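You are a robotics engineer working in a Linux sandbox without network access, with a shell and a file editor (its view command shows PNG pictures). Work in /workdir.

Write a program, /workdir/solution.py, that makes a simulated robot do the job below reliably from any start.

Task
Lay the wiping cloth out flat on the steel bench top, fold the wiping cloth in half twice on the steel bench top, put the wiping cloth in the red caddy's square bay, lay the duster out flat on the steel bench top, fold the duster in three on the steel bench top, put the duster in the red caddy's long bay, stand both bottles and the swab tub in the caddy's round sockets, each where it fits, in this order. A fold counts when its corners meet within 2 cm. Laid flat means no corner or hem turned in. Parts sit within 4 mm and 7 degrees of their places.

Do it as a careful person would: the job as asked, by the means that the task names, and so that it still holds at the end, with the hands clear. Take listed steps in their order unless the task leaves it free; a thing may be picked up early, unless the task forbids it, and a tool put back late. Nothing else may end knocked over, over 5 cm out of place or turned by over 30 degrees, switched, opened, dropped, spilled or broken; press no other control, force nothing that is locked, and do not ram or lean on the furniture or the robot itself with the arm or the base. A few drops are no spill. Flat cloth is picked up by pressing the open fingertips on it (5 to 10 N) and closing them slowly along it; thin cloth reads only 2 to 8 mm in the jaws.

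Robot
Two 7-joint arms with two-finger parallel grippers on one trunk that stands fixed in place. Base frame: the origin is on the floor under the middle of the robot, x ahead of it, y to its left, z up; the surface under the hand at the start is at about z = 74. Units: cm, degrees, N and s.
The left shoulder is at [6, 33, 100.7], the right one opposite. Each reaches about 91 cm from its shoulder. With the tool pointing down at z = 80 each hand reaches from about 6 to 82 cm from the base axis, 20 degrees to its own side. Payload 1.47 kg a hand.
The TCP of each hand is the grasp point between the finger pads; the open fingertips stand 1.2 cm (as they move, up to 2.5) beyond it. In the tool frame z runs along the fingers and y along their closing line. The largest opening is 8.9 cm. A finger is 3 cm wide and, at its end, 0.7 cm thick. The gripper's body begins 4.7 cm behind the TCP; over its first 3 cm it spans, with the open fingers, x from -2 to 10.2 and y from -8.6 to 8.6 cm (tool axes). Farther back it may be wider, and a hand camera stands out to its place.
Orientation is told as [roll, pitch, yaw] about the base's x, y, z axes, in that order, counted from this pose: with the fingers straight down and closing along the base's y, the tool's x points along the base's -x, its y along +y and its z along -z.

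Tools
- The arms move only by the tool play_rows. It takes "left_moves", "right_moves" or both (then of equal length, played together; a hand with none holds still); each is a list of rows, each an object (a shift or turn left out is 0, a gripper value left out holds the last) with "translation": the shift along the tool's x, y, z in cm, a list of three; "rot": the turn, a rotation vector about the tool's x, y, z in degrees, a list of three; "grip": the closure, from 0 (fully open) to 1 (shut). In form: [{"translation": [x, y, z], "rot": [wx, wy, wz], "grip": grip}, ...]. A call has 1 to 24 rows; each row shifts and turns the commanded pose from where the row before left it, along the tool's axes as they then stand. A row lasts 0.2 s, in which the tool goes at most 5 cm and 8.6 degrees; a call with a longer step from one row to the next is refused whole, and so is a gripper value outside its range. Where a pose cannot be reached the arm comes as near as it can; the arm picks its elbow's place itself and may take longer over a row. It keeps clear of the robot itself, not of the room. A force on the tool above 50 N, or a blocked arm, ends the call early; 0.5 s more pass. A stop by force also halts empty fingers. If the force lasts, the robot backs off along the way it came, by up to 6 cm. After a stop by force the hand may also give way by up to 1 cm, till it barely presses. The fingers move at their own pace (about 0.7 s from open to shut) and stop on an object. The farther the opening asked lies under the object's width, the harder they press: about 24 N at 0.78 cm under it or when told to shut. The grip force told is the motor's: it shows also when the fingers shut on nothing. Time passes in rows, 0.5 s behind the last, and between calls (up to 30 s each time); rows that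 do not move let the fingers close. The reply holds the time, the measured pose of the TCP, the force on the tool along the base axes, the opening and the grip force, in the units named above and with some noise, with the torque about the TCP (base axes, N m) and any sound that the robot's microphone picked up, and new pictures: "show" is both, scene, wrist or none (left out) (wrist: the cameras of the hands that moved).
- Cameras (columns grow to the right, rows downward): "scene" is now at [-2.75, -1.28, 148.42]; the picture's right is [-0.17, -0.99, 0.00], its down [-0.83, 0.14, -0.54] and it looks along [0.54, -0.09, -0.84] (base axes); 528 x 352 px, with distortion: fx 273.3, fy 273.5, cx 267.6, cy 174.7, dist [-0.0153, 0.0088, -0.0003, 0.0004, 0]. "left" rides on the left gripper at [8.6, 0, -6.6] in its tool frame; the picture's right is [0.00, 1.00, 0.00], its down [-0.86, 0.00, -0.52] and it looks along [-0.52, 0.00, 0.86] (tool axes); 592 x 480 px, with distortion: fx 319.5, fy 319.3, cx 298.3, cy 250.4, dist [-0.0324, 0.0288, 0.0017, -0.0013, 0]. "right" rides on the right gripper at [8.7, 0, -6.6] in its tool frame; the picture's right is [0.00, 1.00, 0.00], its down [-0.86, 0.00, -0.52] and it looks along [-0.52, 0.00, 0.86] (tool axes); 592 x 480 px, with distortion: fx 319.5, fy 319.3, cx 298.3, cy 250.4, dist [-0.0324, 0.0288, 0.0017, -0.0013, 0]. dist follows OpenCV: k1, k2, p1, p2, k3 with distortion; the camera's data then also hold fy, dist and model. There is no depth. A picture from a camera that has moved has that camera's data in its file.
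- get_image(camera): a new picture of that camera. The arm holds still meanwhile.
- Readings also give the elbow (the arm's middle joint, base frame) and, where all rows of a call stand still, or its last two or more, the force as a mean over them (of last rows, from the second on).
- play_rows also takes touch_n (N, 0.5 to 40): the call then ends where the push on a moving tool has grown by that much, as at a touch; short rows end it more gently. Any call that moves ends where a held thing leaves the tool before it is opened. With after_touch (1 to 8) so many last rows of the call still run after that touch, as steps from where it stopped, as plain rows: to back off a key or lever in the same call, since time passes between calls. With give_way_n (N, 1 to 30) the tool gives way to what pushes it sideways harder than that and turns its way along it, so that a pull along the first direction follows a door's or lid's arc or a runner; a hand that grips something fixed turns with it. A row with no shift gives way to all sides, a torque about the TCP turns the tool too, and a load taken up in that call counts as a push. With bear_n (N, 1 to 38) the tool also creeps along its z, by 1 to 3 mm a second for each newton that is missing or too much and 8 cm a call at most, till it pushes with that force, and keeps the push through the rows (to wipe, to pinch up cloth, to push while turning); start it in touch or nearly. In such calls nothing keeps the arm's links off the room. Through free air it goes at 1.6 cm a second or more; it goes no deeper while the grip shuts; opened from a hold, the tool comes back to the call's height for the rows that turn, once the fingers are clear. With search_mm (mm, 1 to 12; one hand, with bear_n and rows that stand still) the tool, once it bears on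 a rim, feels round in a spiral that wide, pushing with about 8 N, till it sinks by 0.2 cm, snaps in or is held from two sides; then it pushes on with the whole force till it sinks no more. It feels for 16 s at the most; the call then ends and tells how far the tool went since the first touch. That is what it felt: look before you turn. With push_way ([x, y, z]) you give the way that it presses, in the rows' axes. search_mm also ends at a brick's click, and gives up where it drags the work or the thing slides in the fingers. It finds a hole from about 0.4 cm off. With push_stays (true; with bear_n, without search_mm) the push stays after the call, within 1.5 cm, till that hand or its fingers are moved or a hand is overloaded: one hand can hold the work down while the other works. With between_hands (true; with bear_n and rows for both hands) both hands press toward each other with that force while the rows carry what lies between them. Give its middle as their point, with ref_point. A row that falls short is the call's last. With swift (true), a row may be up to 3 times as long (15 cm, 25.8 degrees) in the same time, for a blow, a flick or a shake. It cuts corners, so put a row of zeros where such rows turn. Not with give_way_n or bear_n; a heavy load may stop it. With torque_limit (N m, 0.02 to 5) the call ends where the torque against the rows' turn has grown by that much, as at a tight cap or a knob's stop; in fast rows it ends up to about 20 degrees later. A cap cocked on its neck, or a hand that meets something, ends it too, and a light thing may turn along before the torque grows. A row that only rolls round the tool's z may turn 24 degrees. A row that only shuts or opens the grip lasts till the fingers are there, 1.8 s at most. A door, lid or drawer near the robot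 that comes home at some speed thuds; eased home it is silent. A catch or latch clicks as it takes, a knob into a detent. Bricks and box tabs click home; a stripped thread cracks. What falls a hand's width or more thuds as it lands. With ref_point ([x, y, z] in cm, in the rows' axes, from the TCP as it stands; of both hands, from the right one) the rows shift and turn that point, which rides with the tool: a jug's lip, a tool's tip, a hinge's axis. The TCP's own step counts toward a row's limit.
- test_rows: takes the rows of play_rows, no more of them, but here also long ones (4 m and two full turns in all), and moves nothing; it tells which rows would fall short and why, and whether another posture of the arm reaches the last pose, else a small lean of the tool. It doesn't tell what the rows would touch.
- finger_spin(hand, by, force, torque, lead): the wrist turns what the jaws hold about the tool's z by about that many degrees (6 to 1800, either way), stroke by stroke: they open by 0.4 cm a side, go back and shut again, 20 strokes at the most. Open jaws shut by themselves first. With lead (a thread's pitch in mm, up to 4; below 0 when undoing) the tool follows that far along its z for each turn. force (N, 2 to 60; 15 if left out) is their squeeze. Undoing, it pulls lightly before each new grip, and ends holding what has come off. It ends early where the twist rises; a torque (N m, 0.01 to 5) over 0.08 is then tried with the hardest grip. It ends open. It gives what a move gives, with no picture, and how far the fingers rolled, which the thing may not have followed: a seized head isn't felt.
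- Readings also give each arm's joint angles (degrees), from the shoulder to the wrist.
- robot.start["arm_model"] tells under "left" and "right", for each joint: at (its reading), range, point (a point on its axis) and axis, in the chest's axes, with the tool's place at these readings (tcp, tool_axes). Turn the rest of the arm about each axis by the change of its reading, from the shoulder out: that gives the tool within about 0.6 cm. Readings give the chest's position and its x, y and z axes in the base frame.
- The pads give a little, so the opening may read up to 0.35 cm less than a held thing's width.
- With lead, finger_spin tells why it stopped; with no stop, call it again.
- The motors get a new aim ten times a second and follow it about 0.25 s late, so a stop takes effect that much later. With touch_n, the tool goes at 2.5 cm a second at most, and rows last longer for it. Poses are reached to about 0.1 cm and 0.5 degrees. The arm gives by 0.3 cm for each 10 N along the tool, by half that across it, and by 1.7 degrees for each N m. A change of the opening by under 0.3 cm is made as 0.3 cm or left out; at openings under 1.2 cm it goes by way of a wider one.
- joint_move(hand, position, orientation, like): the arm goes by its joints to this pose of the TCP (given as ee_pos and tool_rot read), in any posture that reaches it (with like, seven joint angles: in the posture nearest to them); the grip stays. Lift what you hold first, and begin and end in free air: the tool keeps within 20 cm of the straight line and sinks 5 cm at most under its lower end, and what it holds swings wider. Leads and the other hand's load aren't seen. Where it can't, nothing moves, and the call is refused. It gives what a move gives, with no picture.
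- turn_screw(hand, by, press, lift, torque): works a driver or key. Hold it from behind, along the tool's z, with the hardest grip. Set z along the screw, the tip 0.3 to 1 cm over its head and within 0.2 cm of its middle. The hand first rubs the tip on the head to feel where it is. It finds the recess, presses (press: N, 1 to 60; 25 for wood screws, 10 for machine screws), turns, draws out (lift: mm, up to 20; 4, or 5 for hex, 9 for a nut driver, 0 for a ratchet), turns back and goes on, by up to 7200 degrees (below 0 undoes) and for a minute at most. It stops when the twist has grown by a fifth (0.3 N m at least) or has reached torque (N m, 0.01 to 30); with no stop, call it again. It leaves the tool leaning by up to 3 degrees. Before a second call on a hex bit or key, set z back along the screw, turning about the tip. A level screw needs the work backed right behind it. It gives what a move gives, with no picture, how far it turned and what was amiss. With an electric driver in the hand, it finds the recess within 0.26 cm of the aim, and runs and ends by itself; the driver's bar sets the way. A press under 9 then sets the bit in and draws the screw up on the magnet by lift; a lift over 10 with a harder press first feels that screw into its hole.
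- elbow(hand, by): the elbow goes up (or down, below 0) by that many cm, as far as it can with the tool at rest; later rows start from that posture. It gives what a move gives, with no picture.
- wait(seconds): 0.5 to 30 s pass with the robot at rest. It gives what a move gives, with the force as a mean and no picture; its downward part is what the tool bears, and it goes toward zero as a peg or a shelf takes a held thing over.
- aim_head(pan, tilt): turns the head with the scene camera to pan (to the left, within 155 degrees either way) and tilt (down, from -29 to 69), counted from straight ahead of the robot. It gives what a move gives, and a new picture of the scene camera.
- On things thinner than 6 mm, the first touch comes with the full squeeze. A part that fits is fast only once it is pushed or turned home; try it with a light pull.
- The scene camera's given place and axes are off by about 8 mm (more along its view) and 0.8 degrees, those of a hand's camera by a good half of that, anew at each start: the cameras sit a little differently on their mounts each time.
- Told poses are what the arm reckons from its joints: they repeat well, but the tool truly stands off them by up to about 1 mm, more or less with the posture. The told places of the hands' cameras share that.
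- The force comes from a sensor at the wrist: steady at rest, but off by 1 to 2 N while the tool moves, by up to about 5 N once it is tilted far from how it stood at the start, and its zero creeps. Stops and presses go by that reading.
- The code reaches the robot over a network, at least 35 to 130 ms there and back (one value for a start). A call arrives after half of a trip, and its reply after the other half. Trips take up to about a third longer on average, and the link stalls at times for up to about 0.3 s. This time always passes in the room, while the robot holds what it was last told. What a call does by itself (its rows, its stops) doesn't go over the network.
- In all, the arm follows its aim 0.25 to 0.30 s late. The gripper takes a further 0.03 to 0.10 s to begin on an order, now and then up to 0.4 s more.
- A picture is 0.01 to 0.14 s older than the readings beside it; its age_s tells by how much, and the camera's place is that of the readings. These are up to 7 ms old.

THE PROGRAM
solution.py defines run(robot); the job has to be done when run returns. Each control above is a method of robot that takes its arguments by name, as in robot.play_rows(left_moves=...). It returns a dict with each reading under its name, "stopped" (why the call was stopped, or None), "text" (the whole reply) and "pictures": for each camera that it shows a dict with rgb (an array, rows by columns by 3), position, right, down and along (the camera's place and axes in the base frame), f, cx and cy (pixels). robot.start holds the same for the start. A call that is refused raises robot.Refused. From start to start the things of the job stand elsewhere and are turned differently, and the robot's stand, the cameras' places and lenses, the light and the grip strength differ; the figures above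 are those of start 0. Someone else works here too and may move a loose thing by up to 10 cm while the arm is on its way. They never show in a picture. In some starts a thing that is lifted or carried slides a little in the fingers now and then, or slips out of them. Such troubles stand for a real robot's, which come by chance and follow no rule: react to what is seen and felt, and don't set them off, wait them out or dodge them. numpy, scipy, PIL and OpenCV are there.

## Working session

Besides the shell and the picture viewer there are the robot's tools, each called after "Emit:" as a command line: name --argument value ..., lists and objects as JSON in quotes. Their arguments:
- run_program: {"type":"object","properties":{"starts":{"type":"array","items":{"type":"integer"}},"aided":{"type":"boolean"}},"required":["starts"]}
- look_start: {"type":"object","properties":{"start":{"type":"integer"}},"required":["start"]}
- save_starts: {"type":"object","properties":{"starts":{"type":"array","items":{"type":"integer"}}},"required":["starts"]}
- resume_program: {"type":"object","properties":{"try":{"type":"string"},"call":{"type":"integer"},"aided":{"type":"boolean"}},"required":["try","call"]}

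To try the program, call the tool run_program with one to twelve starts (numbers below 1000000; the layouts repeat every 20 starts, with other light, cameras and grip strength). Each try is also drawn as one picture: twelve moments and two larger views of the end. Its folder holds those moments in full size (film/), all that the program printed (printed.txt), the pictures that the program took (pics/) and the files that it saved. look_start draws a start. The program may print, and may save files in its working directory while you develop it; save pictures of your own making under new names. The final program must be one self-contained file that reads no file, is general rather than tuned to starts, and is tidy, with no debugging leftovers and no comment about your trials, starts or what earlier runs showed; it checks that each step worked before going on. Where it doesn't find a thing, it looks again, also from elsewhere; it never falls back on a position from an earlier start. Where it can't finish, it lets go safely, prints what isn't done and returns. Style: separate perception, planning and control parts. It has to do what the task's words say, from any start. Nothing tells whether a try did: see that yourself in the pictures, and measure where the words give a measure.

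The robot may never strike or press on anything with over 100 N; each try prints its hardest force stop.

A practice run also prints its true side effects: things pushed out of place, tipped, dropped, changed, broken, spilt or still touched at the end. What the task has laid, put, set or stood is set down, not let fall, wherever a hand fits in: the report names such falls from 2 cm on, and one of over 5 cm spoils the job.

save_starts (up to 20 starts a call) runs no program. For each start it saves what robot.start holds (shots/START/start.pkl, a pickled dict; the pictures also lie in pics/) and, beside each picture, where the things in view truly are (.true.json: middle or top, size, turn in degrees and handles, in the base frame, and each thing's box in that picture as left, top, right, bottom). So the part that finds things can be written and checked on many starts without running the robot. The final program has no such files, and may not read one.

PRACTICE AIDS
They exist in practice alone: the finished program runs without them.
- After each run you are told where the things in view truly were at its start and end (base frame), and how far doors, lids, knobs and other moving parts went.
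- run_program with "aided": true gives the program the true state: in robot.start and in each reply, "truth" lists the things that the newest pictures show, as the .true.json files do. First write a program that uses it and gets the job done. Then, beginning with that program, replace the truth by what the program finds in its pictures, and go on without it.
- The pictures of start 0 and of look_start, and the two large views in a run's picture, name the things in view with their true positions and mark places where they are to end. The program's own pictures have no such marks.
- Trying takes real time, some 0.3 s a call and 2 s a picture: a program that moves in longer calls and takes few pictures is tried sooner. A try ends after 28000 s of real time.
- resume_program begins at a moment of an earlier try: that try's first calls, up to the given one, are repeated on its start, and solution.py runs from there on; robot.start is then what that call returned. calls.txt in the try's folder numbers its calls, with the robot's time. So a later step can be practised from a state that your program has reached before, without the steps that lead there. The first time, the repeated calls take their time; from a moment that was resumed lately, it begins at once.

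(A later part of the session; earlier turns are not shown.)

```bash
cd /workdir && python3 dev/flow.py 044 88,89,90,91,92,93,94,95,96,97,98,102 | cut -c1-330
```

```text
== 88  {searched pri Sighting(foot=array([81.5, -29.9]), way=None) {}>37:0.21 push>47:0.26 >50:0.31
  SPR -> 71: 0.6 0.6 3.0 1.0 u2.1
  3p2p -> 83: 0.4 0.3 0.3 0.7 u0.6
   -> 86r: 0.2 0.4 0.2 0.8 u0.5
  FLAT t=156 <0.24,0.24>>105:0.51
  JUDGE 0.59 pairs [1.2 0.6 29.5 29.5 30.1 28.9] <0.4> {! stopped in row 1 (right hand): the force on the tool passe} {! stopped in row 2 (right hand): the force on the tool passe} put_down {RAISE Setback the wiping cloth had to be put down: stopped i}>127:0.29 SPR>146:0.49 SPR>165:0.50 SPR>186:0.63
  SPR -> 208: 0.7^0.6 4.9^0.9 0.5 1.4 u4.7
  1h2h {! stopped in row 3 (right hand): the held thing left the too} -> 221: 0.5^0.5 4.6 2.1 1.4 u5.0
  1h2h -> 233: 0.4^0.5 4.5 3.3 1.5 u4.9
  FLIP -> 253: 0.8 0.1^0.4 0.6^1.2 0.7^1.0 u1.4
  0p3p -> 263: 0.1 0.2^0.4 0.6^1.2 0.3^0.9 u0.6
   -> 266r: 0.4 0.3^0.4 0.4^1.2 0.3^0.9 u0.5
  FLAT t=557 <0.24,0.24>>284:0.51
  JUDGE 0.51 pairs [29.5 29.6 0.5 0.9 29.9 29.2] {! stopped in row 2 (right hand): the held thing left the too} {! stopped in row 4 (right hand): the held thing left the too}>299:0.48 <0.36>>323:0.25
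  JUDGE 0.60 pairs [1.6 0.4 1.8 0.9 2.1 0.9] lay_in_bay>344:0.26
  JUDGE 0.83 pairs [1.2 0.5 1.3 1.2 1.2 1.4] {IN BAY [-0.9 -1.1]}>346:0.26 push>356:0.27 push>367:0.27 SPR>388:0.44 SPR>411:0.66
  SPR -> 433: 3.8 6.8 0.8^0.7 4.1 u6.6
  SPR -> 453: 0.6 0.9 1.1^0.8 0.3 u1.4
  0p1h -> 464: 1.1 0.5 0.8^0.8 0.2 u1.0
  3p2p -> 477: 1.0 0.5 0.5^0.6 0.2 u0.8
  0p1p -> 490: 0.8 0.1 0.4^0.5 0.1 u0.7
   -> 493r: 0.9 0.3 0.2^0.5 0.1 u0.6
  FLAT t=1071 <0.29,0.2> 0h1h {! stopped in row 3 (right hand): the held thing left the too}>514:0.67
  JUDGE 0.93 len 25.6 25.6 across [11.3 10.2] along [0.2 0.2] <0.84,0.24> 3h2h>536:0.34
  JUDGE 1.18 len 23.4 24.9 across [7.1 7.1] along [0.4 1.9] lay_in_bay>555:0.37
  JUDGE 2.75 len 25.3 25.3 across [8.1 6.8] along [0.9 0.9] END t=1293
== 89  transfer deg {felt 1.15 over the lowest 4.17} transfer pri {felt 1.25 over the lowest 3.0}>52:0.24 push>62:0.38 >65:0.36
  SPR -> 86: 0.3^0.3 0.3 1.5 1.2 u1.2
  3p2p -> 98: 0.2^0.3 0.3 0.5 0.4 u0.6
   -> 101r: 0.2^0.3 0.1 0.3 0.5 u0.6
  FLAT t=183 <0.25,0.25>>119:0.52
  JUDGE 0.79 pairs [1.1 1.3 29.3 29.5 30.6 28.3] <0.39>>143:0.27
  JUDGE 1.33 pairs [1. 1.7 1.2 1.3 1.5 2.1] lay_in_bay>164:0.28
  JUDGE 4.43 pairs [4.9 5.8 1.8 2.2 4.2 6.7] {RAISE Setback the corners of the wiping cloth don't meet}>166:0.28 fetch {felt 0.42 over the lowest 4.48} put_down>184:0.42
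  SPR -> 205: 0.7 0.5 0.5^1.0 0.9^1.2 u0.8
  0p3p -> 218: 0.3 0.5 0.6^1.0 0.7^1.1 u0.6
   -> 221r: 0.3 0.2 0.4^1.0 0.9^1.1 u0.5
  FLAT t=465 <0.25,0.25>>240:0.50
  JUDGE 0.90 pairs [0.5 2. 28.8 29.5 29.4 29. ] <0.45>>263:0.26
  JUDGE 0.83 pairs [0.3 2. 1.9 0.3 0.5 2.1] lay_in_bay>285:0.25
  JUDGE 1.03 pairs [1.6 1.7 2.2 0.6 1.5 1.7] {IN BAY [-1.1 -0.5]}>287:0.37 push>297:0.45 SPR>317:0.41 SPR>335:0.31 SPR>355:0.47 SPR>375:0.36 shake_loose put_down>393:0.34 SPR>412:0.50 push>422:0.46
  SPR -> 444: 2.4^0.7 4.6 0.2^0.3 0.7^1.0 u2.9
  1h0h -> 457: 1.3 4.0 0.1^0.3 0.7^1.0 u2.3
  1p0h -> 470: 1.1 3.9 0.1^0.3 0.8^1.0 u2.2
  FLIP -> 490: 1.3^2.3 3.3^1.4 1.9^0.4 0.9 u2.1
  2h3h {! stopped in row 3 (left hand): the held thing left the tool} -> 501: 1.2^2.3 3.3^1.4 0.7^0.3 1.1 u2.1
  1p0h -> 514: 0.5^1.6 0.9^1.6 0.5^0.3 1.1 u1.5
  0h3p -> 525: 0.4^1.6 0.8^1.6 0.4^0.3 0.2 u0.8
   -> 528: 0.4^1.6 0.8^1.6 0.4^0.3 0.2 u0.8
  FLAT t=1150 <0.17,0.2> 2h3h>549:0.57
  JUDGE 2.42 len 24.1 25.6 across [7.3 8.8] along [0.1 1.7] <0.2,0.95> 1h0h>570:0.34
  JUDGE 0.62 len 24.5 25.4 across [6.8 5.1] along [1.3 2.2] lay_in_bay>589:0.34
  JUDGE 0.57 len 24.3 26.1 across [6.5 5.9] along [1. 2.8] END t=1358
== 90  transfer deg {felt 1.14 over the lowest 4.12}>39:0.19 push>49:0.20 >52:0.31
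  SPR -> 73: 0.3 0.2 0.7 2.7 u2.4
  3p2p -> 85: 0.3 0.3 0.7 2.1 u1.1
  3p2p -> 97: 0.3 0.2 0.9 1.8 u1.4
  FLIP -> 118: 2.3^0.4 1.0^1.4 0.7^0.6 1.1^1.1 u2.0
  0p3p -> 130: 0.9 0.9^1.4 0.8^0.6 0.5^0.9 u0.6
   -> 133r: 0.8 0.9^1.4 0.8^0.6 0.4^0.9 u0.6
  FLAT t=264 <0.24,0.24>>151:0.52
  JUDGE 0.57 pairs [1. 1.2 29.4 29.7 29.8 29.2] <0.36>>174:0.26
  JUDGE 0.79 pairs [0.6 3.2 3. 0.3 0.6 3.2] lay_in_bay>195:0.26
  JUDGE 1.34 pairs [1.8 3. 3. 0.5 2. 2.7] {IN BAY [-1.2 -0.3]}>197:0.20 push>207:0.25 push>217:0.35 SPR>238:0.38 SPR>257:0.63
  SPR -> 278: 1.5 2.3^0.8 0.3 0.9^0.5 u2.3
  3h0p -> 289: 0.0 2.2^0.8 0.3 0.4^0.5 u2.3
  1p0h -> 300: 0.5 1.1^0.7 0.4 0.4^0.5 u2.2
  FLIP -> 321: 0.4^0.8 0.6^0.3 0.8^1.0 0.8^0.8 u0.7
  1p0p -> 334: 0.5^0.6 0.1^0.5 0.7^1.0 0.9^0.8 u0.6
   -> 337r: 0.5^0.6 0.2^0.5 0.8^1.0 0.8^0.8 u0.7
  FLAT t=704 <0.28,0.28> 2h3h {! stopped in row 3 (left hand): the held thing left the tool}>358:0.63
  JUDGE 0.95 len 25.8 25.4 across [7.4 8. ] along [0.2 -0.3] END t=797
== 91  transfer deg {felt 1.19 over the lowest 4.12}>40:0.23 push>50:0.32 >53:0.35
  SPR -> 73: 0.2^0.6 0.1 3.5 2.3 u2.3
  3p2p -> 85: 0.1^0.5 0.2 0.8 2.2 u1.3
  3p2p -> 97: 0.2^0.5 0.3 0.7 2.3 u1.3
  FLIP -> 117: 0.6^0.4 2.3^1.5 0.8^1.7 1.2^1.1 u1.7
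  0p3p -> 129: 0.2 2.4^1.5 0.9^1.7 0.7^0.9 u1.7
  0p3p -> 141: 0.3 2.3^1.5 0.9^1.7 0.7^0.9 u1.7
  3p2p -> 151: 0.2 2.3^1.5 0.5^1.4 0.5^0.9 u1.8
  FLIP -> 170: 0.4^0.5 1.1^0.7 0.8 1.2^0.6 u1.4
  3p0p {! stopped in row 3 (left hand): the held thing left the tool} -> 182: 0.2^0.3 1.2^0.6 0.5 0.6 u1.0
  0p1p -> 190: 0.1^0.3 0.3^0.6 0.5 0.5 u0.6
   -> 193: 0.1^0.3 0.3^0.6 0.5 0.5 u0.6
  FLAT t=400 <0.23,0.23>>211:0.52
  JUDGE 0.67 pairs [1.4 0.8 29.3 29.5 29.7 29.1] <0.36>>235:0.27
  JUDGE 1.16 pairs [1.2 0.4 1.1 1. 1.1 1.4] lay_in_bay>256:0.25
  JUDGE 0.56 pairs [1.9 0.8 1.1 0.8 1.6 1.6] {IN BAY [-1.4 -0.9]}>258:0.31 push>268:0.48 push>278:0.48 SPR>296:0.38
  SPR -> 317: 0.8 6.9^0.3 0.7^0.4 0.3 u4.0
  2p1h -> 331: 0.7 7.0 0.3^0.3 0.2 u3.3
  0p1h -> 344: 1.0 7.0 0.3^0.3 0.4 u3.3
  FLIP -> 364: 2.9 4.2^2.7 0.9 1.7^1.6 u3.3
  0h1h -> 375: 2.7 2.6^1.4 0.9 1.9^1.6 u3.0
  3h2h -> 386: 2.7 2.8^1.6 0.8 0.8^1.3 u2.6
  0h1h {! stopped in row 3 (right hand): the held thing left the too} -> 397: 2.4 3.0^1.7 0.6 0.9^1.3 u2.6
  FLIP -> 419: 2.2^1.4 1.4 0.7^0.8 0.5 u3.0
  0h1p -> 432: 1.0^0.9 0.2 0.7^0.8 0.5 u0.8
  3p2p -> 445: 0.9^1.1 0.1 0.2^0.7 0.1 u0.8
   -> 448r: 0.8^1.1 0.2 0.2^0.7 0.1 u0.9
  3p2p -> 461: 0.8^1.0 0.2 0.4^0.9 0.1 u0.8
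   -> 464r: 0.6^1.0 0.3 0.4^0.9 0.2 u0.9
  0p1p -> 477: 0.6^0.3 0.3 0.5^0.9 0.1 u0.7
   -> 480r: 0.5^0.3 0.4 0.5^0.9 0.1 u0.8
  FLAT t=991 <0.21,0.21> 0h1h>501:0.65
  JUDGE 0.91 len 26.1 25.8 across [8.9 10.8] along [1. 0.7] <0.8,0.17> 3h2h>522:0.33
  JUDGE 0.94 len 24.8 25.2 across [5.5 6.4] along [1.4 1.8] lay_in_bay>542:0.35
  JUDGE 0.66 len 25.0 25.4 across [6.2 6. ] along [1.2 1.6] END t=1208
== 92  transfer deg {felt 1.03 over the lowest 4.1}>39:0.20 push>49:0.21 >52:0.35
  SPR -> 73: 0.3 0.1 1.1 1.4 u1.4
  3p2p -> 85: 0.3 0.1 0.6 0.4 u0.6
   -> 88r: 0.2 0.1 0.7 0.5 u0.6
  FLAT t=165 <0.23,0.23>>106:0.52
  JUDGE 0.76 pairs [1.2 0.9 29.6 29.5 30.4 28.7] <0.34>>130:0.26
  JUDGE 0.72 pairs [1.5 1. 0.8 1.3 1.3 1.7] lay_in_bay>151:0.26
  JUDGE 1.28 pairs [0.8 1.8 1.5 1.1 1.1 2.2] {IN BAY [-1. -0.4]}>153:0.20 push>163:0.35 SPR>183:0.49
  SPR -> 203: 0.5 2.4^0.9 3.7^0.3 1.1^2.0 u3.6
  1p2h -> 216: 0.4 1.9^0.5 3.5 1.2^2.1 u2.6
  1p2h -> 229: 0.5 1.2^0.6 1.5 1.1^2.0 u1.7
  2h3p -> 242: 0.5 1.0^0.8 1.0 0.3^0.3 u1.5
  FLIP -> 264: 0.2 1.4^0.6 0.6^0.3 1.9^1.1 u1.4
  0p3p -> 277: 0.2^0.3 1.3^0.6 0.6^0.3 0.7^0.4 u1.3
  1p2p -> 288: 0.3^0.3 0.5^0.6 0.6^0.4 0.6^0.4 u1.0
  3p2p -> 300: 0.3^0.3 0.5^0.6 0.3^0.4 0.5^0.4 u0.4
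   -> 303r: 0.3^0.3 0.5^0.6 0.3^0.4 0.3^0.4 u0.4
  FLAT t=599 <0.23,0.23> 1h2h>324:0.62
  JUDGE 1.17 len 25.6 25.7 across [8.8 8. ] along [-1.4 -1.3] <0.11,0.87>>340:0.60 <0.27,0.87> 0h3h>363:0.35
  JUDGE 2.03 len 24.9 26.1 across [6.3 7.1] along [-1.8 -0.6] lay_in_bay>378:0.35
  JUDGE 1.42 len 24.9 26.1 across [6.4 7.1] along [-1.8 -0.6] {NOT IN BAY [2. 64.4]} lay_in_bay>392:0.35
  JUDGE 1.22 len 25.0 25.9 across [6.4 7.1] along [-1.8 -0.9] {NOT IN BAY [1.9 64.4]} lay_in_bay>406:0.35
  JUDGE 1.17 len 25.1 25.8 across [6.3 7.1] along [-1.8 -1. ] {NOT IN BAY [1.7 64.4]} lay_in_bay>420:0.35
  JUDGE 1.04 len 25.1 25.8 across [6.3 7. ] along [-1.6 -1. ] {NOT IN BAY [1.6 64.4]} lay_in_bay>434:0.35
  JUDGE 0.92 len 25.2 25.8 across [6.4 6.9] along [-1.7 -1.1] {NOT IN BAY [1.6 64.5]} {RAISE Setback the duster doesn't lie in the long bay}>436:0.35 SPR>457:0.33 SPR>479:0.32 SPR>498:0.30 SPR>518:0.33 shake_loose put_down>534:0.32 SPR>556:0.71
  SPR -> 578: 0.5^0.5 4.5^2.2 0.9^1.3 1.4^1.0 u2.3
  0p1p -> 591: 0.2 0.8^1.8 0.9^1.3 1.3^1.0 u1.1
  3p2p -> 604: 0.2 0.8^1.8 0.5^0.6 0.6^1.0 u0.7
   -> 607r: 0.4 0.7^1.8 0.4^0.6 0.7^1.0 u0.8
  FLAT t=1175 <0.27,0.19> 3h2h>628:0.63
  JUDGE 0.92 len 25.3 25.3 across [7.6 7.6] along [0.8 0.8] <0.27,0.19> 0h1h>652:0.35
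  JUDGE 0.93 len 26.0 26.0 across [6.8 6.5] along [0.8 0.8] lay_in_bay>664:0.35
  JUDGE 0.86 len 25.7 25.2 across [6.8 6.3] along [0.8 0.2] {NOT IN BAY [-2.1 57.3]} lay_in_bay>676:0.35
  JUDGE 0.65 len 25.7 25.2 across [6.8 6.3] along [0.8 0.2] {NOT IN BAY [-2.1 57.3]} lay_in_bay>688:0.35
  JUDGE 0.91 len 25.7 25.1 across [6.8 6.3] along [0.7 0.1] {NOT IN BAY [-2.1 57.3]} lay_in_bay>700:0.35
  JUDGE 0.88 len 25.6 24.9 across [6.8 6.1] along [0.7 -0. ] {NOT IN BAY [-2.1 57.3]} lay_in_bay>712:0.35
  JUDGE 0.76 len 25.7 24.9 across [6.8 6.2] along [0.7 -0.1] {NOT IN BAY [-2.1 57.3]} {RAISE Setback the duster doesn't lie in the long bay}>714:0.35 SPR>735:0.34 SPR>755:0.35 SPR>777:0.34 SPR>799:0.32 shake_loose put_down>810:0.32 END t=1557
== 93  >26:0.20 push>36:0.26 >39:0.37
  SPR -> 61: 0.4 1.4 4.7 0.9 u3.0
  3p2h -> 74: 0.3 1.3 4.3 0.8 u2.7
  2h1p -> 84: 0.4 1.0 3.6 0.6 u2.7
  FLIP -> 104: 0.5 0.7^1.4 0.8^0.3 0.7^1.0 u1.2
  0p1p -> 117: 0.4 0.5^1.2 0.8^0.3 0.7^1.0 u0.6
   -> 120r: 0.2 0.5^1.2 0.7^0.3 0.7^1.0 u0.7
  FLAT t=232 <0.24,0.24>>138:0.52
  JUDGE 0.60 pairs [0.7 1.2 29.3 29.6 29.9 29. ] <0.36>>161:0.26
  JUDGE 0.69 pairs [0.5 3. 3.5 0.4 0.9 3.2] lay_in_bay>183:0.25
  JUDGE 0.84 pairs [6.7 7.4 4.6 0.3 7. 7.3] {IN BAY [-0.4 -1.4]}>185:0.26 push>197:0.50 SPR>215:0.42
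  SPR -> 236: 0.8 4.6 1.0 1.7 u3.0
  1p2p -> 249: 0.6 5.3 0.7 1.6 u3.6
  0p3p -> 262: 0.2 5.3 0.7 0.6 u2.6
  1p2p -> 275: 0.2 5.2 0.6 0.6 u2.5
  FLIP -> 297: 0.2^0.4 4.6^1.5 0.7^0.4 0.8^1.2 u2.9
  0p1p -> 311: 0.1^0.4 1.8^2.1 0.4^0.3 0.7^1.2 u1.4
  1C2p -> 325: 0.2^0.4 0.6^0.7 0.4 0.8^1.2 u0.5
   -> 328r: 0.2^0.4 0.4^0.7 0.2 0.9^1.2 u0.5
  FLAT t=671 <0.21,0.21> 0h3h {! stopped in row 3 (left hand): the held thing left the tool}>349:0.67
  JUDGE 0.73 len 26.0 25.7 across [10.3 10.2] along [-0.5 -0.9] <0.24,0.24> 1h2h>371:0.34
  JUDGE 1.99 len 23.9 25.8 across [4.1 0.2] along [-4. -2.1] lay_in_bay>383:0.34
  JUDGE 1.89 len 24.2 26.1 across [4.1 0.6] along [-4. -1.9] {NOT IN BAY [-7.3 65.3]} lay_in_bay>395:0.34
  JUDGE 1.57 len 24.0 25.9 across [4. 1.] along [-4. -2.] {NOT IN BAY [-7.3 65.3]} lay_in_bay>407:0.35
  JUDGE 1.83 len 24.0 25.9 across [4.1 0.9] along [-4. -2.1] {NOT IN BAY [-7.4 65.3]} lay_in_bay>419:0.35
  JUDGE 2.02 len 23.9 26.0 across [4.1 0.8] along [-4.1 -2. ] {NOT IN BAY [-7.4 65.3]} lay_in_bay>431:0.35
  JUDGE 1.87 len 23.8 26.1 across [4.3 0.9] along [-4.1 -1.7] {NOT IN BAY [-7.6 65.2]} {RAISE Setback the duster doesn't lie in the long bay}>433:0.35 SPR>453:0.50
  SPR -> 474: 1.4^1.6 3.6 0.7 1.7 u2.4
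  1p2p -> 487: 1.5^1.6 3.6 0.2 1.6 u2.4
  0p3p -> 500: 0.5^0.9 3.6 0.3 0.5 u1.9
  1p2p -> 513: 0.6^0.9 3.6 0.4 0.3 u1.9
  FLIP -> 534: 0.2 4.0^1.4 0.5^1.0 0.7^1.1 u3.1
  0p1p -> 548: 0.2 1.7^1.6 0.6^1.0 0.6^1.2 u1.6
  1C2p -> 562: 0.2 0.5^0.7 0.4^0.8 0.6^1.2 u0.5
   -> 565r: 0.4 0.5^0.7 0.2^0.8 0.5^1.2 u0.6
  FLAT t=1123 <0.24,0.21> 0h3h>586:0.67
  JUDGE 0.72 len 25.2 26.0 across [10.2 9.8] along [-0.9 -0.2] <0.24,0.27> 1h2h>607:0.35
  JUDGE 1.07 len 26.1 25.5 across [9.4 7.5] along [-0.1 -0.7] lay_in_bay>619:0.35
  JUDGE 1.02 len 25.6 25.8 across [9.4 7.5] along [-0.4 -0.2] {NOT IN BAY [-5.6 61.7]} lay_in_bay>631:0.35
  JUDGE 1.01 len 25.7 25.5 across [9.4 7. ] along [-0.3 -0.7] {NOT IN BAY [-5.6 61.7]} lay_in_bay>643:0.35
  JUDGE 1.04 len 25.8 25.6 across [9.4 7.3] along [-0.3 -0.6] {NOT IN BAY [-5.7 61.7]} lay_in_bay>655:0.35
  JUDGE 0.99 len 25.7 25.6 across [9.4 7.5] along [-0.4 -0.5] {NOT IN BAY [-5.7 61.7]} lay_in_bay>667:0.35
  JUDGE 0.98 len 25.6 25.6 across [9.3 7.6] along [-0.4 -0.4] {NOT IN BAY [-5.6 61.6]} {RAISE Setback the duster doesn't lie in the long bay}>669:0.35 SPR>689:0.35 SPR>710:0.65
  SPR -> 731: 0.4^0.4 1.5 1.2^1.2 1.1^1.3 u1.9
  1p2p -> 744: 0.4^0.4 0.8 0.3^0.9 1.0^1.3 u1.4
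  0p3p -> 757: 0.2^0.5 0.8 0.3^0.9 0.5^1.0 u0.8
  1p2p -> 770: 0.2^0.5 0.8 0.1^0.8 0.3^1.0 u0.9
  2p3p -> 784: 0.3^0.5 0.8 0.4^0.8 0.3^1.0 u0.8
   -> 787r: 0.3^0.5 0.8 0.4^0.8 0.2^1.0 u0.6
  FLAT t=1526 <0.27,0.21> 0h3h {! stopped in row 3 (left hand): the held thing left the tool}>808:0.65
  JUDGE 1.55 len 24.8 26.3 across [8.9 10.4] along [-2.2 -0.7] END t=1603
== 94  >26:0.21 push>36:0.25 >39:0.35
  SPR -> 60: 0.6^0.4 1.3 5.8 2.3 u3.9
  3p2h -> 73: 0.7^0.4 1.4 5.3 0.4 u2.9
  2p1p -> 83: 0.7^0.4 0.9 1.9 0.2 u1.9
  3p2h -> 96: 0.4^0.4 0.7 2.1 0.8 u1.7
  FLIP -> 117: 0.6^0.3 0.8^0.7 1.3^1.8 0.5^1.1 u0.5
   -> 120r: 0.6^0.3 1.1^0.7 1.0^1.8 0.6^1.1 u0.8
  1p2p -> 131: 0.6^0.4 0.4^0.6 0.4^1.1 0.5^1.1 u0.5
   -> 134r: 0.5^0.4 0.6^0.6 0.3^1.1 0.6^1.1 u0.4
  FLAT t=276 <0.24,0.24>>153:0.52
  JUDGE 0.58 pairs [0.4 1.4 29.1 29.6 29.9 28.8] <0.32>>176:0.26
  JUDGE 0.58 pairs [0.4 1.8 1.5 1.2 1.4 1.5] lay_in_bay>199:0.26
  JUDGE 2.01 pairs [1.8 1.8 1.2 0.6 2. 1.9] {IN BAY [-0.4 -0.8]}>201:0.25 push>211:0.36 SPR put_down {RAISE Setback the duster had to be put down: it slipped}>229:0.32 SPR>251:0.49
  SPR -> 274: 0.3^0.6 0.5 3.4^1.3 8.7 u7.6
  SPR -> 297: 0.5^0.6 1.3 2.9 0.5 u3.3
  2h1p -> 310: 0.4^0.6 1.0 2.7 1.0 u2.5
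  0p1h -> 321: 0.2^0.6 0.6 2.5 1.1 u2.8
  FLIP -> 343: 1.1 1.3^0.9 1.7^2.3 0.4^0.3 u1.3
  2p1p -> 356: 1.1 0.7^0.8 1.0^2.1 0.3^0.3 u0.8
  3p0p -> 369: 0.6 0.6^0.8 0.9^2.0 0.5^0.3 u0.6
   -> 372r: 0.7 0.5^0.8 0.9^2.0 0.3^0.3 u0.7
  FLAT t=795 <0.2,0.2> 0h1h {! stopped in row 3 (right hand): the held thing left the too}>393:0.67
  JUDGE 0.70 len 25.6 25.7 across [10.7 9.9] along [0.2 0.2] <0.28,0.28> 3h2h>415:0.34
  JUDGE 0.69 len 24.3 25.3 across [8. 6.8] along [-0. 0.9] lay_in_bay>427:0.34
  JUDGE 0.69 len 24.5 25.2 across [8. 6.3] along [0.1 0.8] {NOT IN BAY [-4.3 59.4]} lay_in_bay>439:0.34
  JUDGE 0.60 len 24.5 24.7 across [8. 7.] along [0.1 0.3] {NOT IN BAY [-4.4 59.4]} lay_in_bay>451:0.34
  JUDGE 0.54 len 24.5 24.8 across [8. 7.] along [0.1 0.4] {NOT IN BAY [-4.4 59.4]} lay_in_bay>463:0.34
  JUDGE 0.54 len 24.5 24.8 across [8. 6.9] along [0.1 0.4] {NOT IN BAY [-4.4 59.4]} lay_in_bay>475:0.34
  JUDGE 0.58 len 24.4 24.8 across [8. 6.8] along [0.1 0.5] {NOT IN BAY [-4.4 59.4]} {RAISE Setback the duster doesn't lie in the long bay}>477:0.34 SPR>497:0.34 SPR>518:0.35 SPR>539:0.36
  SPR -> 560: 1.2^1.1 7.4^1.1 0.5^0.6 1.8^0.7 u6.3
  SPR -> 581: 0.3 1.1^0.5 1.5^1.5 1.8^0.4 u2.0
  3p2p -> 594: 0.3 1.1^0.5 0.4^1.2 1.1 u1.3
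  0p1p -> 607: 0.6 0.7^0.5 0.4^1.2 1.0 u1.4
  FLIP -> 628: 0.2^1.3 1.7^0.4 0.9 2.1 u3.1
  0h1p {! stopped in row 3 (left hand): the held thing left the tool} -> 641: 0.3^1.2 1.0 1.0 2.1 u3.0
  3h2p {! stopped in row 3 (left hand): the held thing left the tool} -> 654: 0.3^1.2 0.9 1.2 1.7 u3.0
  3h2C {! stopped in row 3 (left hand): the held thing left the tool} -> 666: 0.4^1.2 0.7 3.2 1.8 u3.2
  FLIP -> 687: 0.3 2.0^1.6 1.4^1.4 1.8 u3.3
  0h1p {! stopped in row 3 (left hand): the held thing left the tool} -> 700: 0.9^0.5 1.0^1.1 1.5^1.4 1.7 u3.0
  0h3p {! stopped in row 3 (left hand): the held thing left the tool} -> 713: 0.5^0.5 0.9^1.1 1.6^1.4 1.0^0.6 u3.4
  0h1p {! stopped in row 3 (left hand): the held thing left the tool} -> 726: 0.9^0.4 1.0^1.1 1.6^1.4 0.8^0.4 u3.1
  0h1p {! stopped in row 3 (left hand): the held thing left the tool} -> 739: 1.0^0.4 1.1^1.1 1.6^1.4 0.9^0.4 u3.1
  FLIP -> 759: 1.4^1.2 1.2 1.2 2.5^1.0 u3.5
  0h3p {! stopped in row 3 (left hand): the held thing left the tool} -> 770: 0.7^2.0 1.1 1.1 0.1^0.7 u1.5 END t=1612
== 95  transfer deg {felt 1.11 over the lowest 4.17}>38:0.21 push>48:0.21 >51:0.35
  SPR -> 71: 0.0 0.2 1.3 0.4 u1.4
  2p1p -> 80: 0.1 0.6 0.5 0.3 u0.6
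   -> 83: 0.1 0.6 0.5 0.3 u0.6
  FLAT t=155
  <0.91,0.24> -> 100: 0.4 0.9 0.4 0.4 u1.6 <1.01,0.24>>119:0.51
  JUDGE 0.54 pairs [0.7 0.8 29.4 28.8 29.2 29. ] <0.38>>143:0.26
  JUDGE 0.90 pairs [1.2 1.1 1.8 0.8 1.2 0.8] lay_in_bay>163:0.25
  JUDGE 0.59 pairs [4.3 0.9 4.2 0.7 4.8 1.1] {IN BAY [-0.9 -1.4]}>165:0.21 push>175:0.35 push>185:0.35 SPR>206:0.45
  SPR -> 229: 0.2^0.3 8.1 2.2^1.4 0.3 u4.4
  2p1h -> 243: 0.2^0.3 7.5 1.3^1.1 0.4 u4.3
  0h1p -> 256: 0.4 7.9 1.1^1.2 0.4 u4.2
  FLIP -> 276: 0.3 0.4^0.3 0.3 1.5^1.6 u1.8
  3p2p -> 289: 0.4 0.6^0.3 0.2^0.4 0.8^1.3 u0.6
   -> 292: 0.4 0.6^0.3 0.2^0.4 0.8^1.3 u0.6
  FLAT t=604 <0.21,0.24> 3h2h>313:0.63
  JUDGE 0.92 len 24.4 25.5 across [8. 9.3] along [0.5 1.6] push>323:0.62 <0.28,0.24> 0h1h>348:0.35
  JUDGE 1.14 len 25.2 25.0 across [6.8 5.2] along [1.2 1. ] lay_in_bay>367:0.34
  JUDGE 0.74 len 25.1 24.8 across [6.7 6. ] along [1.1 0.8] END t=852
== 96  {searched deg Sighting(foot=array([77.5, -3.5]), way=None) {'}>33:0.20 push>43:0.23 >46:0.36
  SPR -> 67: 0.3 0.7 2.2 0.8 u1.5
  3p2p -> 79: 0.1 0.6 2.6 0.3 u1.1
  2p1p -> 87: 0.4 0.2 2.2 0.4 u0.9
  3p0p -> 99: 0.7 0.1 2.2 0.1 u1.2
  3p0p -> 111: 0.8 0.1 2.0 0.1 u0.9
   -> 114: 0.8 0.1 2.0 0.1 u0.9
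  FLAT t=222 <0.25,0.25>>132:0.52
  JUDGE 0.75 pairs [0.9 1.2 29.4 29.2 29.8 28.8] <0.4>>156:0.26
  JUDGE 0.71 pairs [1.6 0.2 1.7 1.8 1.5 2.1] lay_in_bay>177:0.25
  JUDGE 0.68 pairs [0.9 0.4 1.6 1.4 1.5 1.7] {IN BAY [-0.7 -0.6]}>179:0.23 push>189:0.28 SPR>210:0.46 SPR>229:0.50 push>239:0.49 SPR>260:0.75 SPR>281:0.81
  SPR -> 302: 0.8^1.5 0.9 1.0^1.8 0.6 u1.4
  1p2p -> 315: 0.8^1.5 0.5 0.4^0.8 0.2 u0.9
  0p3p -> 328: 0.3^0.6 0.5 0.4^0.8 0.6 u1.1
  2p3p -> 342: 0.3^0.6 0.5 0.2^0.5 0.1 u0.4
   -> 345r: 0.4^0.6 0.6 0.6^0.5 0.2 u0.7
  FLAT t=720 <0.87,0.19> 0h3h {! stopped in row 3 (left hand): the held thing left the tool}>366:0.66
  JUDGE 1.44 len 24.9 26.4 across [8.1 10.7] along [-2.2 -0.7] <0.19,0.25> 1h2h>388:0.33
  JUDGE 1.29 len 24.8 26.2 across [7.6 5. ] along [-2.2 -0.8] lay_in_bay>407:0.35
  JUDGE 1.12 len 25.3 26.3 across [6.2 5.3] along [-1.3 -0.4] END t=941
== 97  {searched swa Sighting(foot=array([82.1, -17.6]), way=None) {} transfer deg {felt 1.25 over the lowest 4.18}>42:0.23 push>52:0.26 >55:0.35
  SPR -> 75: 0.4^0.4 0.3 1.4 1.0 u1.9
  3p2p -> 87: 0.3^0.4 0.3 0.8 0.2 u0.6
   -> 90r: 0.4^0.4 0.2 0.9 0.2 u0.6
  FLAT t=170 <0.25,0.25>>108:0.51
  JUDGE 0.55 pairs [1.1 1. 29.4 29.6 30.3 28.7] <0.47>>132:0.26
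  JUDGE 1.32 pairs [1.5 1.1 0.6 0.9 1.4 1.5] lay_in_bay>152:0.25
  JUDGE 0.85 pairs [0.8 2. 1.4 0.8 1.1 2.1] {IN BAY [-1.2 -0.1]}>154:0.26 push>164:0.31
  SPR -> 184: 0.8 0.9 9.7 2.0 u5.9
  3h2h {! stopped in row 3 (left hand): the held thing left the tool} -> 195: 0.1 0.9 8.9 2.7 u5.2
  3h2h -> 208: 0.3 0.7 7.7 1.8 u4.8
  1p2h -> 221: 0.1 0.2 8.1 1.6 u4.5
  0p3h -> 234: 0.3 0.1 8.1 0.9 u4.4
  FLIP -> 256: 4.0^3.2 3.3 0.5 0.1 u4.2
  0h1h {! stopped in row 3 (left hand): the held thing left the tool} -> 269: 0.7 2.0 0.4 0.3 u2.4
  1C2p -> 281: 0.9 1.8 0.3 0.3 u2.1
  0p1p -> 294: 0.4 2.1 0.4 0.4 u1.8
  1p2p -> 305: 0.3 2.0 0.3 0.4 u1.7
  FLIP -> 325: 0.1 2.9 0.9^1.1 1.1^1.3 u1.9
  0p1p -> 338: 0.2 3.1 0.9^1.1 1.1^1.3 u2.2
  3p2p -> 351: 0.2 3.2 0.5^0.7 0.3^1.1 u2.1
  2p1C -> 366: 0.2 4.2 0.6^0.7 0.5^1.1 u2.4
  FLIP -> 388: 1.9^3.6 5.8 0.3 0.2 u5.1
  0h1h {! stopped in row 3 (left hand): the held thing left the tool} -> 401: 0.5 2.9^0.9 0.3 0.4 u2.2
  1C2p -> 413: 0.5 2.8^0.4 0.2 0.4 u2.1
  0p1p -> 426: 0.2 2.3 0.1 0.5 u1.8
  1p2p -> 437: 0.2 2.3^0.3 0.1 0.5 u1.9
  FLIP -> 458: 1.9 2.9^1.0 2.2^1.3 2.6^2.2 u4.3
  3h2h {! stopped in row 3 (right hand): the held thing left the too} -> 469: 2.3 3.0^1.2 1.0^1.2 1.7^1.7 u3.1
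  3h2h -> 480: 2.2 3.1^1.4 0.4^0.9 1.1^1.7 u2.9
  0h1h -> 491: 2.0 2.8^0.7 0.4^0.9 1.1^1.7 u2.9
  FLIP -> 513: 3.0^1.0 4.2 1.0^0.3 2.0 u6.5
  0h1h {! stopped in row 3 (left hand): the held thing left the tool} -> 524: 2.1^1.9 3.3^0.3 0.9^0.3 1.9 u4.8
  0h1h {! stopped in row 3 (right hand): the held thing left the too} -> 537: 2.1^1.1 2.3^0.5 0.8^0.3 1.9 u4.1
  0h1h {! stopped in row 3 (right hand): the held thing left the too} -> 550: 0.8^0.5 3.7^1.7 0.6 2.1 u3.0
  3h2h -> 561: 0.7^0.6 3.8^1.7 0.6 2.0 u2.1
  1p2p -> 572: 0.4^0.6 1.6^1.9 0.1 1.9 u1.7
  3C2p -> 581: 0.5^0.6 1.6^1.9 0.4 2.8 u2.1
  FLIP -> 601: 0.5 1.4 1.0^0.6 2.9^1.0 u1.7
  3p2p -> 615: 0.7 1.1 0.3^0.4 1.6^1.3 u0.9
  0p1p -> 628: 0.5^0.4 0.4 0.5^0.4 1.5^1.4 u0.6
   -> 631r: 0.4^0.4 0.3 0.3^0.4 1.4^1.4 u1.0
  0p3p -> 644: 0.0 0.4 0.5^0.3 1.0^1.3 u0.4
   -> 647r: 0.2 0.3 0.4^0.3 0.9^1.3 u0.7
  FLAT t=1318
  <0.11,0.22> -> 661: 0.1 0.5 0.4^0.5 2.3^2.0 u1.3 <0.22,0.25> 1h2h>682:0.62
  JUDGE 1.17 len 26.2 25.5 across [8.3 8.2] along [-0.3 -0.9] <0.25,0.25> 0h3h>704:0.34
  JUDGE 0.26 len 25.2 24.9 across [5.2 4.5] along [-1.6 -1.8] lay_in_bay>723:0.34
  JUDGE 0.72 len 24.3 25.2 across [4.9 4.3] along [-1. -0.1] END t=1575
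== 98  transfer pri {felt 1.08 over the lowest 2.96}>41:0.31 push>51:0.42 >54:0.35 SPR>74:0.43 SPR {! stopped in row 14 (right hand): the held thing left the to} put_down {RAISE Setback the wiping cloth had to be put down: stopped i}>92:0.35 SPR>113:0.49
  SPR -> 135: 0.2 1.3 0.9 1.5 u1.4
  2p1p -> 147: 0.3 0.4 0.2 1.4 u1.1
  3p0p -> 157: 0.7 0.4 0.2 0.2 u0.6
   -> 160r: 0.7 0.4 0.4 0.3 u0.5
  FLAT t=337 <0.23,0.23>>178:0.52
  JUDGE 0.67 pairs [28.9 29.2 0.9 1.7 30. 28.1] <0.21>>193:0.48 <0.32>>217:0.24
  JUDGE 2.59 pairs [7.9 6.7 2.8 1.9 9.4 5.2] {RAISE Setback the corners of the wiping cloth don't meet}>219:0.23 SPR>238:0.35 SPR>253:0.37 SPR>272:0.62
  SPR -> 293: 0.6 1.9 0.7^1.7 0.7 u1.6
  1p0p -> 305: 0.5 0.4 0.7^1.7 0.8 u1.3
  0p3p -> 315: 0.4 0.4 0.7^1.7 0.4 u0.6
   -> 318r: 0.4 0.5 0.4^1.7 0.6 u0.6
  FLAT t=709 <0.23,0.23>>337:0.52
  JUDGE 0.66 pairs [1.3 1.4 29.2 28.3 29.4 28.1] <0.36>>360:0.27
  JUDGE 1.63 pairs [1.8 4.6 1.3 3.1 4.8 2.2] lay_in_bay>382:0.26
  JUDGE 2.21 pairs [3. 3.7 1.5 2.3 4.2 3.4] {RAISE Setback the corners of the wiping cloth don't meet}>384:0.26 fetch {felt 0.43 over the lowest 4.47} put_down>401:0.40
  SPR -> 423: 0.4^0.9 1.5^1.5 0.9 3.0^1.3 u2.3
  2p3p -> 435: 0.4^0.9 1.5^1.5 0.6 1.7^1.2 u1.3
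  1p0p -> 445: 0.2^0.8 1.0^1.4 0.6 1.7^1.2 u1.3
  2p3p -> 457: 0.2^0.8 1.1^1.4 0.7 1.8^1.1 u1.4
  FLIP -> 476: 1.0 0.8 1.0^1.6 3.6 u2.0
  0p3p -> 486: 0.4 0.5 0.8^1.5 3.5 u1.9
  2p3C -> 497: 0.4 0.5 0.3^1.2 4.7 u3.1
  0p3h -> 505: 1.2 0.5 0.4^1.1 4.1 u2.1
  1p0p -> 517: 0.6 0.2 0.3^1.1 3.8 u1.9
  FLIP -> 537: 0.4^0.4 1.5^1.0 0.9 2.8^1.6 u1.4
  2p3p -> 547: 0.4^0.4 1.4^1.0 0.5 1.0^1.3 u1.5
  1p0p -> 559: 0.2^0.4 0.6^1.0 0.6 1.0^1.3 u1.1
  1p2p -> 571: 0.3^0.4 0.8^1.0 0.2 0.9^1.3 u0.6
   -> 574r: 0.3^0.4 0.8^1.0 0.1 0.7^1.3 u0.5
  FLAT t=1306 <0.23,0.27>>593:0.52
  JUDGE 0.85 pairs [29.2 29.6 1.1 1.2 29.9 28.9] END t=1419
== 102  >26:0.22 push>36:0.27 >39:0.36
  SPR -> 61: 0.3 0.4 6.1 2.0 u3.3
  3p2h -> 73: 0.1 0.5 3.5 1.6 u2.4
  2p1p -> 82: 0.3 0.2 1.8 1.3 u1.5
  3p0p -> 96: 0.8 0.2 1.8 0.4 u1.0
  2p1p -> 104: 0.6 0.1 1.2 0.4 u0.7
   -> 107: 0.6 0.1 1.2 0.4 u0.7
  FLAT t=201 <0.25,0.25>>127:0.52
  JUDGE 1.35 pairs [1.4 2.9 29.3 29.1 27.8 30.5] <0.36>>151:0.30
  JUDGE 5.39 pairs [8.8 6.1 2.7 3. 8.6 6.2] {RAISE Setback the corners of the wiping cloth don't meet}>153:0.30 SPR>176:0.41
  SPR -> 194: 0.8^1.7 7.7 1.2^0.5 2.1^0.4 u5.5
  1h0h -> 207: 0.3^0.6 7.1 1.0^0.5 1.6^0.4 u4.5
  2p1h -> 220: 0.1^0.6 6.5 1.0^0.4 1.7^0.4 u4.5
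  FLIP -> 237: 0.3^0.7 6.8 1.2^0.6 1.8^0.3 u4.4 1h0h>257:0.19 push>266:0.34 push>276:0.37 SPR>289:0.37 shake_loose put_down>306:0.28 SPR>330:0.32 push>340:0.38 SPR>364:0.39 SPR>385:0.67
  SPR -> 404: 1.8 2.5^1.7 8.0^1.5 5.0^0.3 u8.0
  SPR -> 424: 1.3 2.5^1.7 8.3^1.8 4.4^0.5 u7.7
  SPR -> 442: 0.8 2.1^1.4 1.2 0.9^1.0 u1.8
  2p1p -> 456: 0.8 1.0^0.4 0.1 0.8^1.0 u1.3
  1p0p -> 464: 0.3 0.8^0.4 0.2 0.7^1.0 u0.7
   -> 467: 0.3 0.8^0.4 0.2 0.7^1.0 u0.7
  FLAT t=994 <0.25,0.25>>487:0.51
  JUDGE 0.49 pairs [1. 0.8 29.3 28.8 29.6 28.6] <0.32>>510:0.27
  JUDGE 1.21 pairs [2.1 0.7 0.7 2. 1.2 1.8] lay_in_bay>530:0.26
  JUDGE 1.87 pairs [1.8 2.1 1.1 1.2 2.3 2. ] {IN BAY [-0.3 -1.1]}>532:0.27 push>542:0.30 SPR>558:0.32 push>568:0.33 SPR {! the right forearm leant on something, up to 34 N | stopped} {RAISE Trouble stopped in row 12 (right hand): the arm was bl} empty_hands>591:0.58
  SPR -> 612: 0.2 6.5^0.3 1.4^0.3 0.5 u3.8
  1h2p -> 625: 0.2 6.9 1.0 0.3 u4.2
  0h3p -> 638: 0.8 6.9 1.0 0.6 u4.0
  1p2p -> 649: 0.6 6.9 1.0 0.6 u4.0
  FLIP -> 670: 1.0^0.5 0.4^1.8 0.6^0.5 1.9^1.5 u1.0 END t=1440
```

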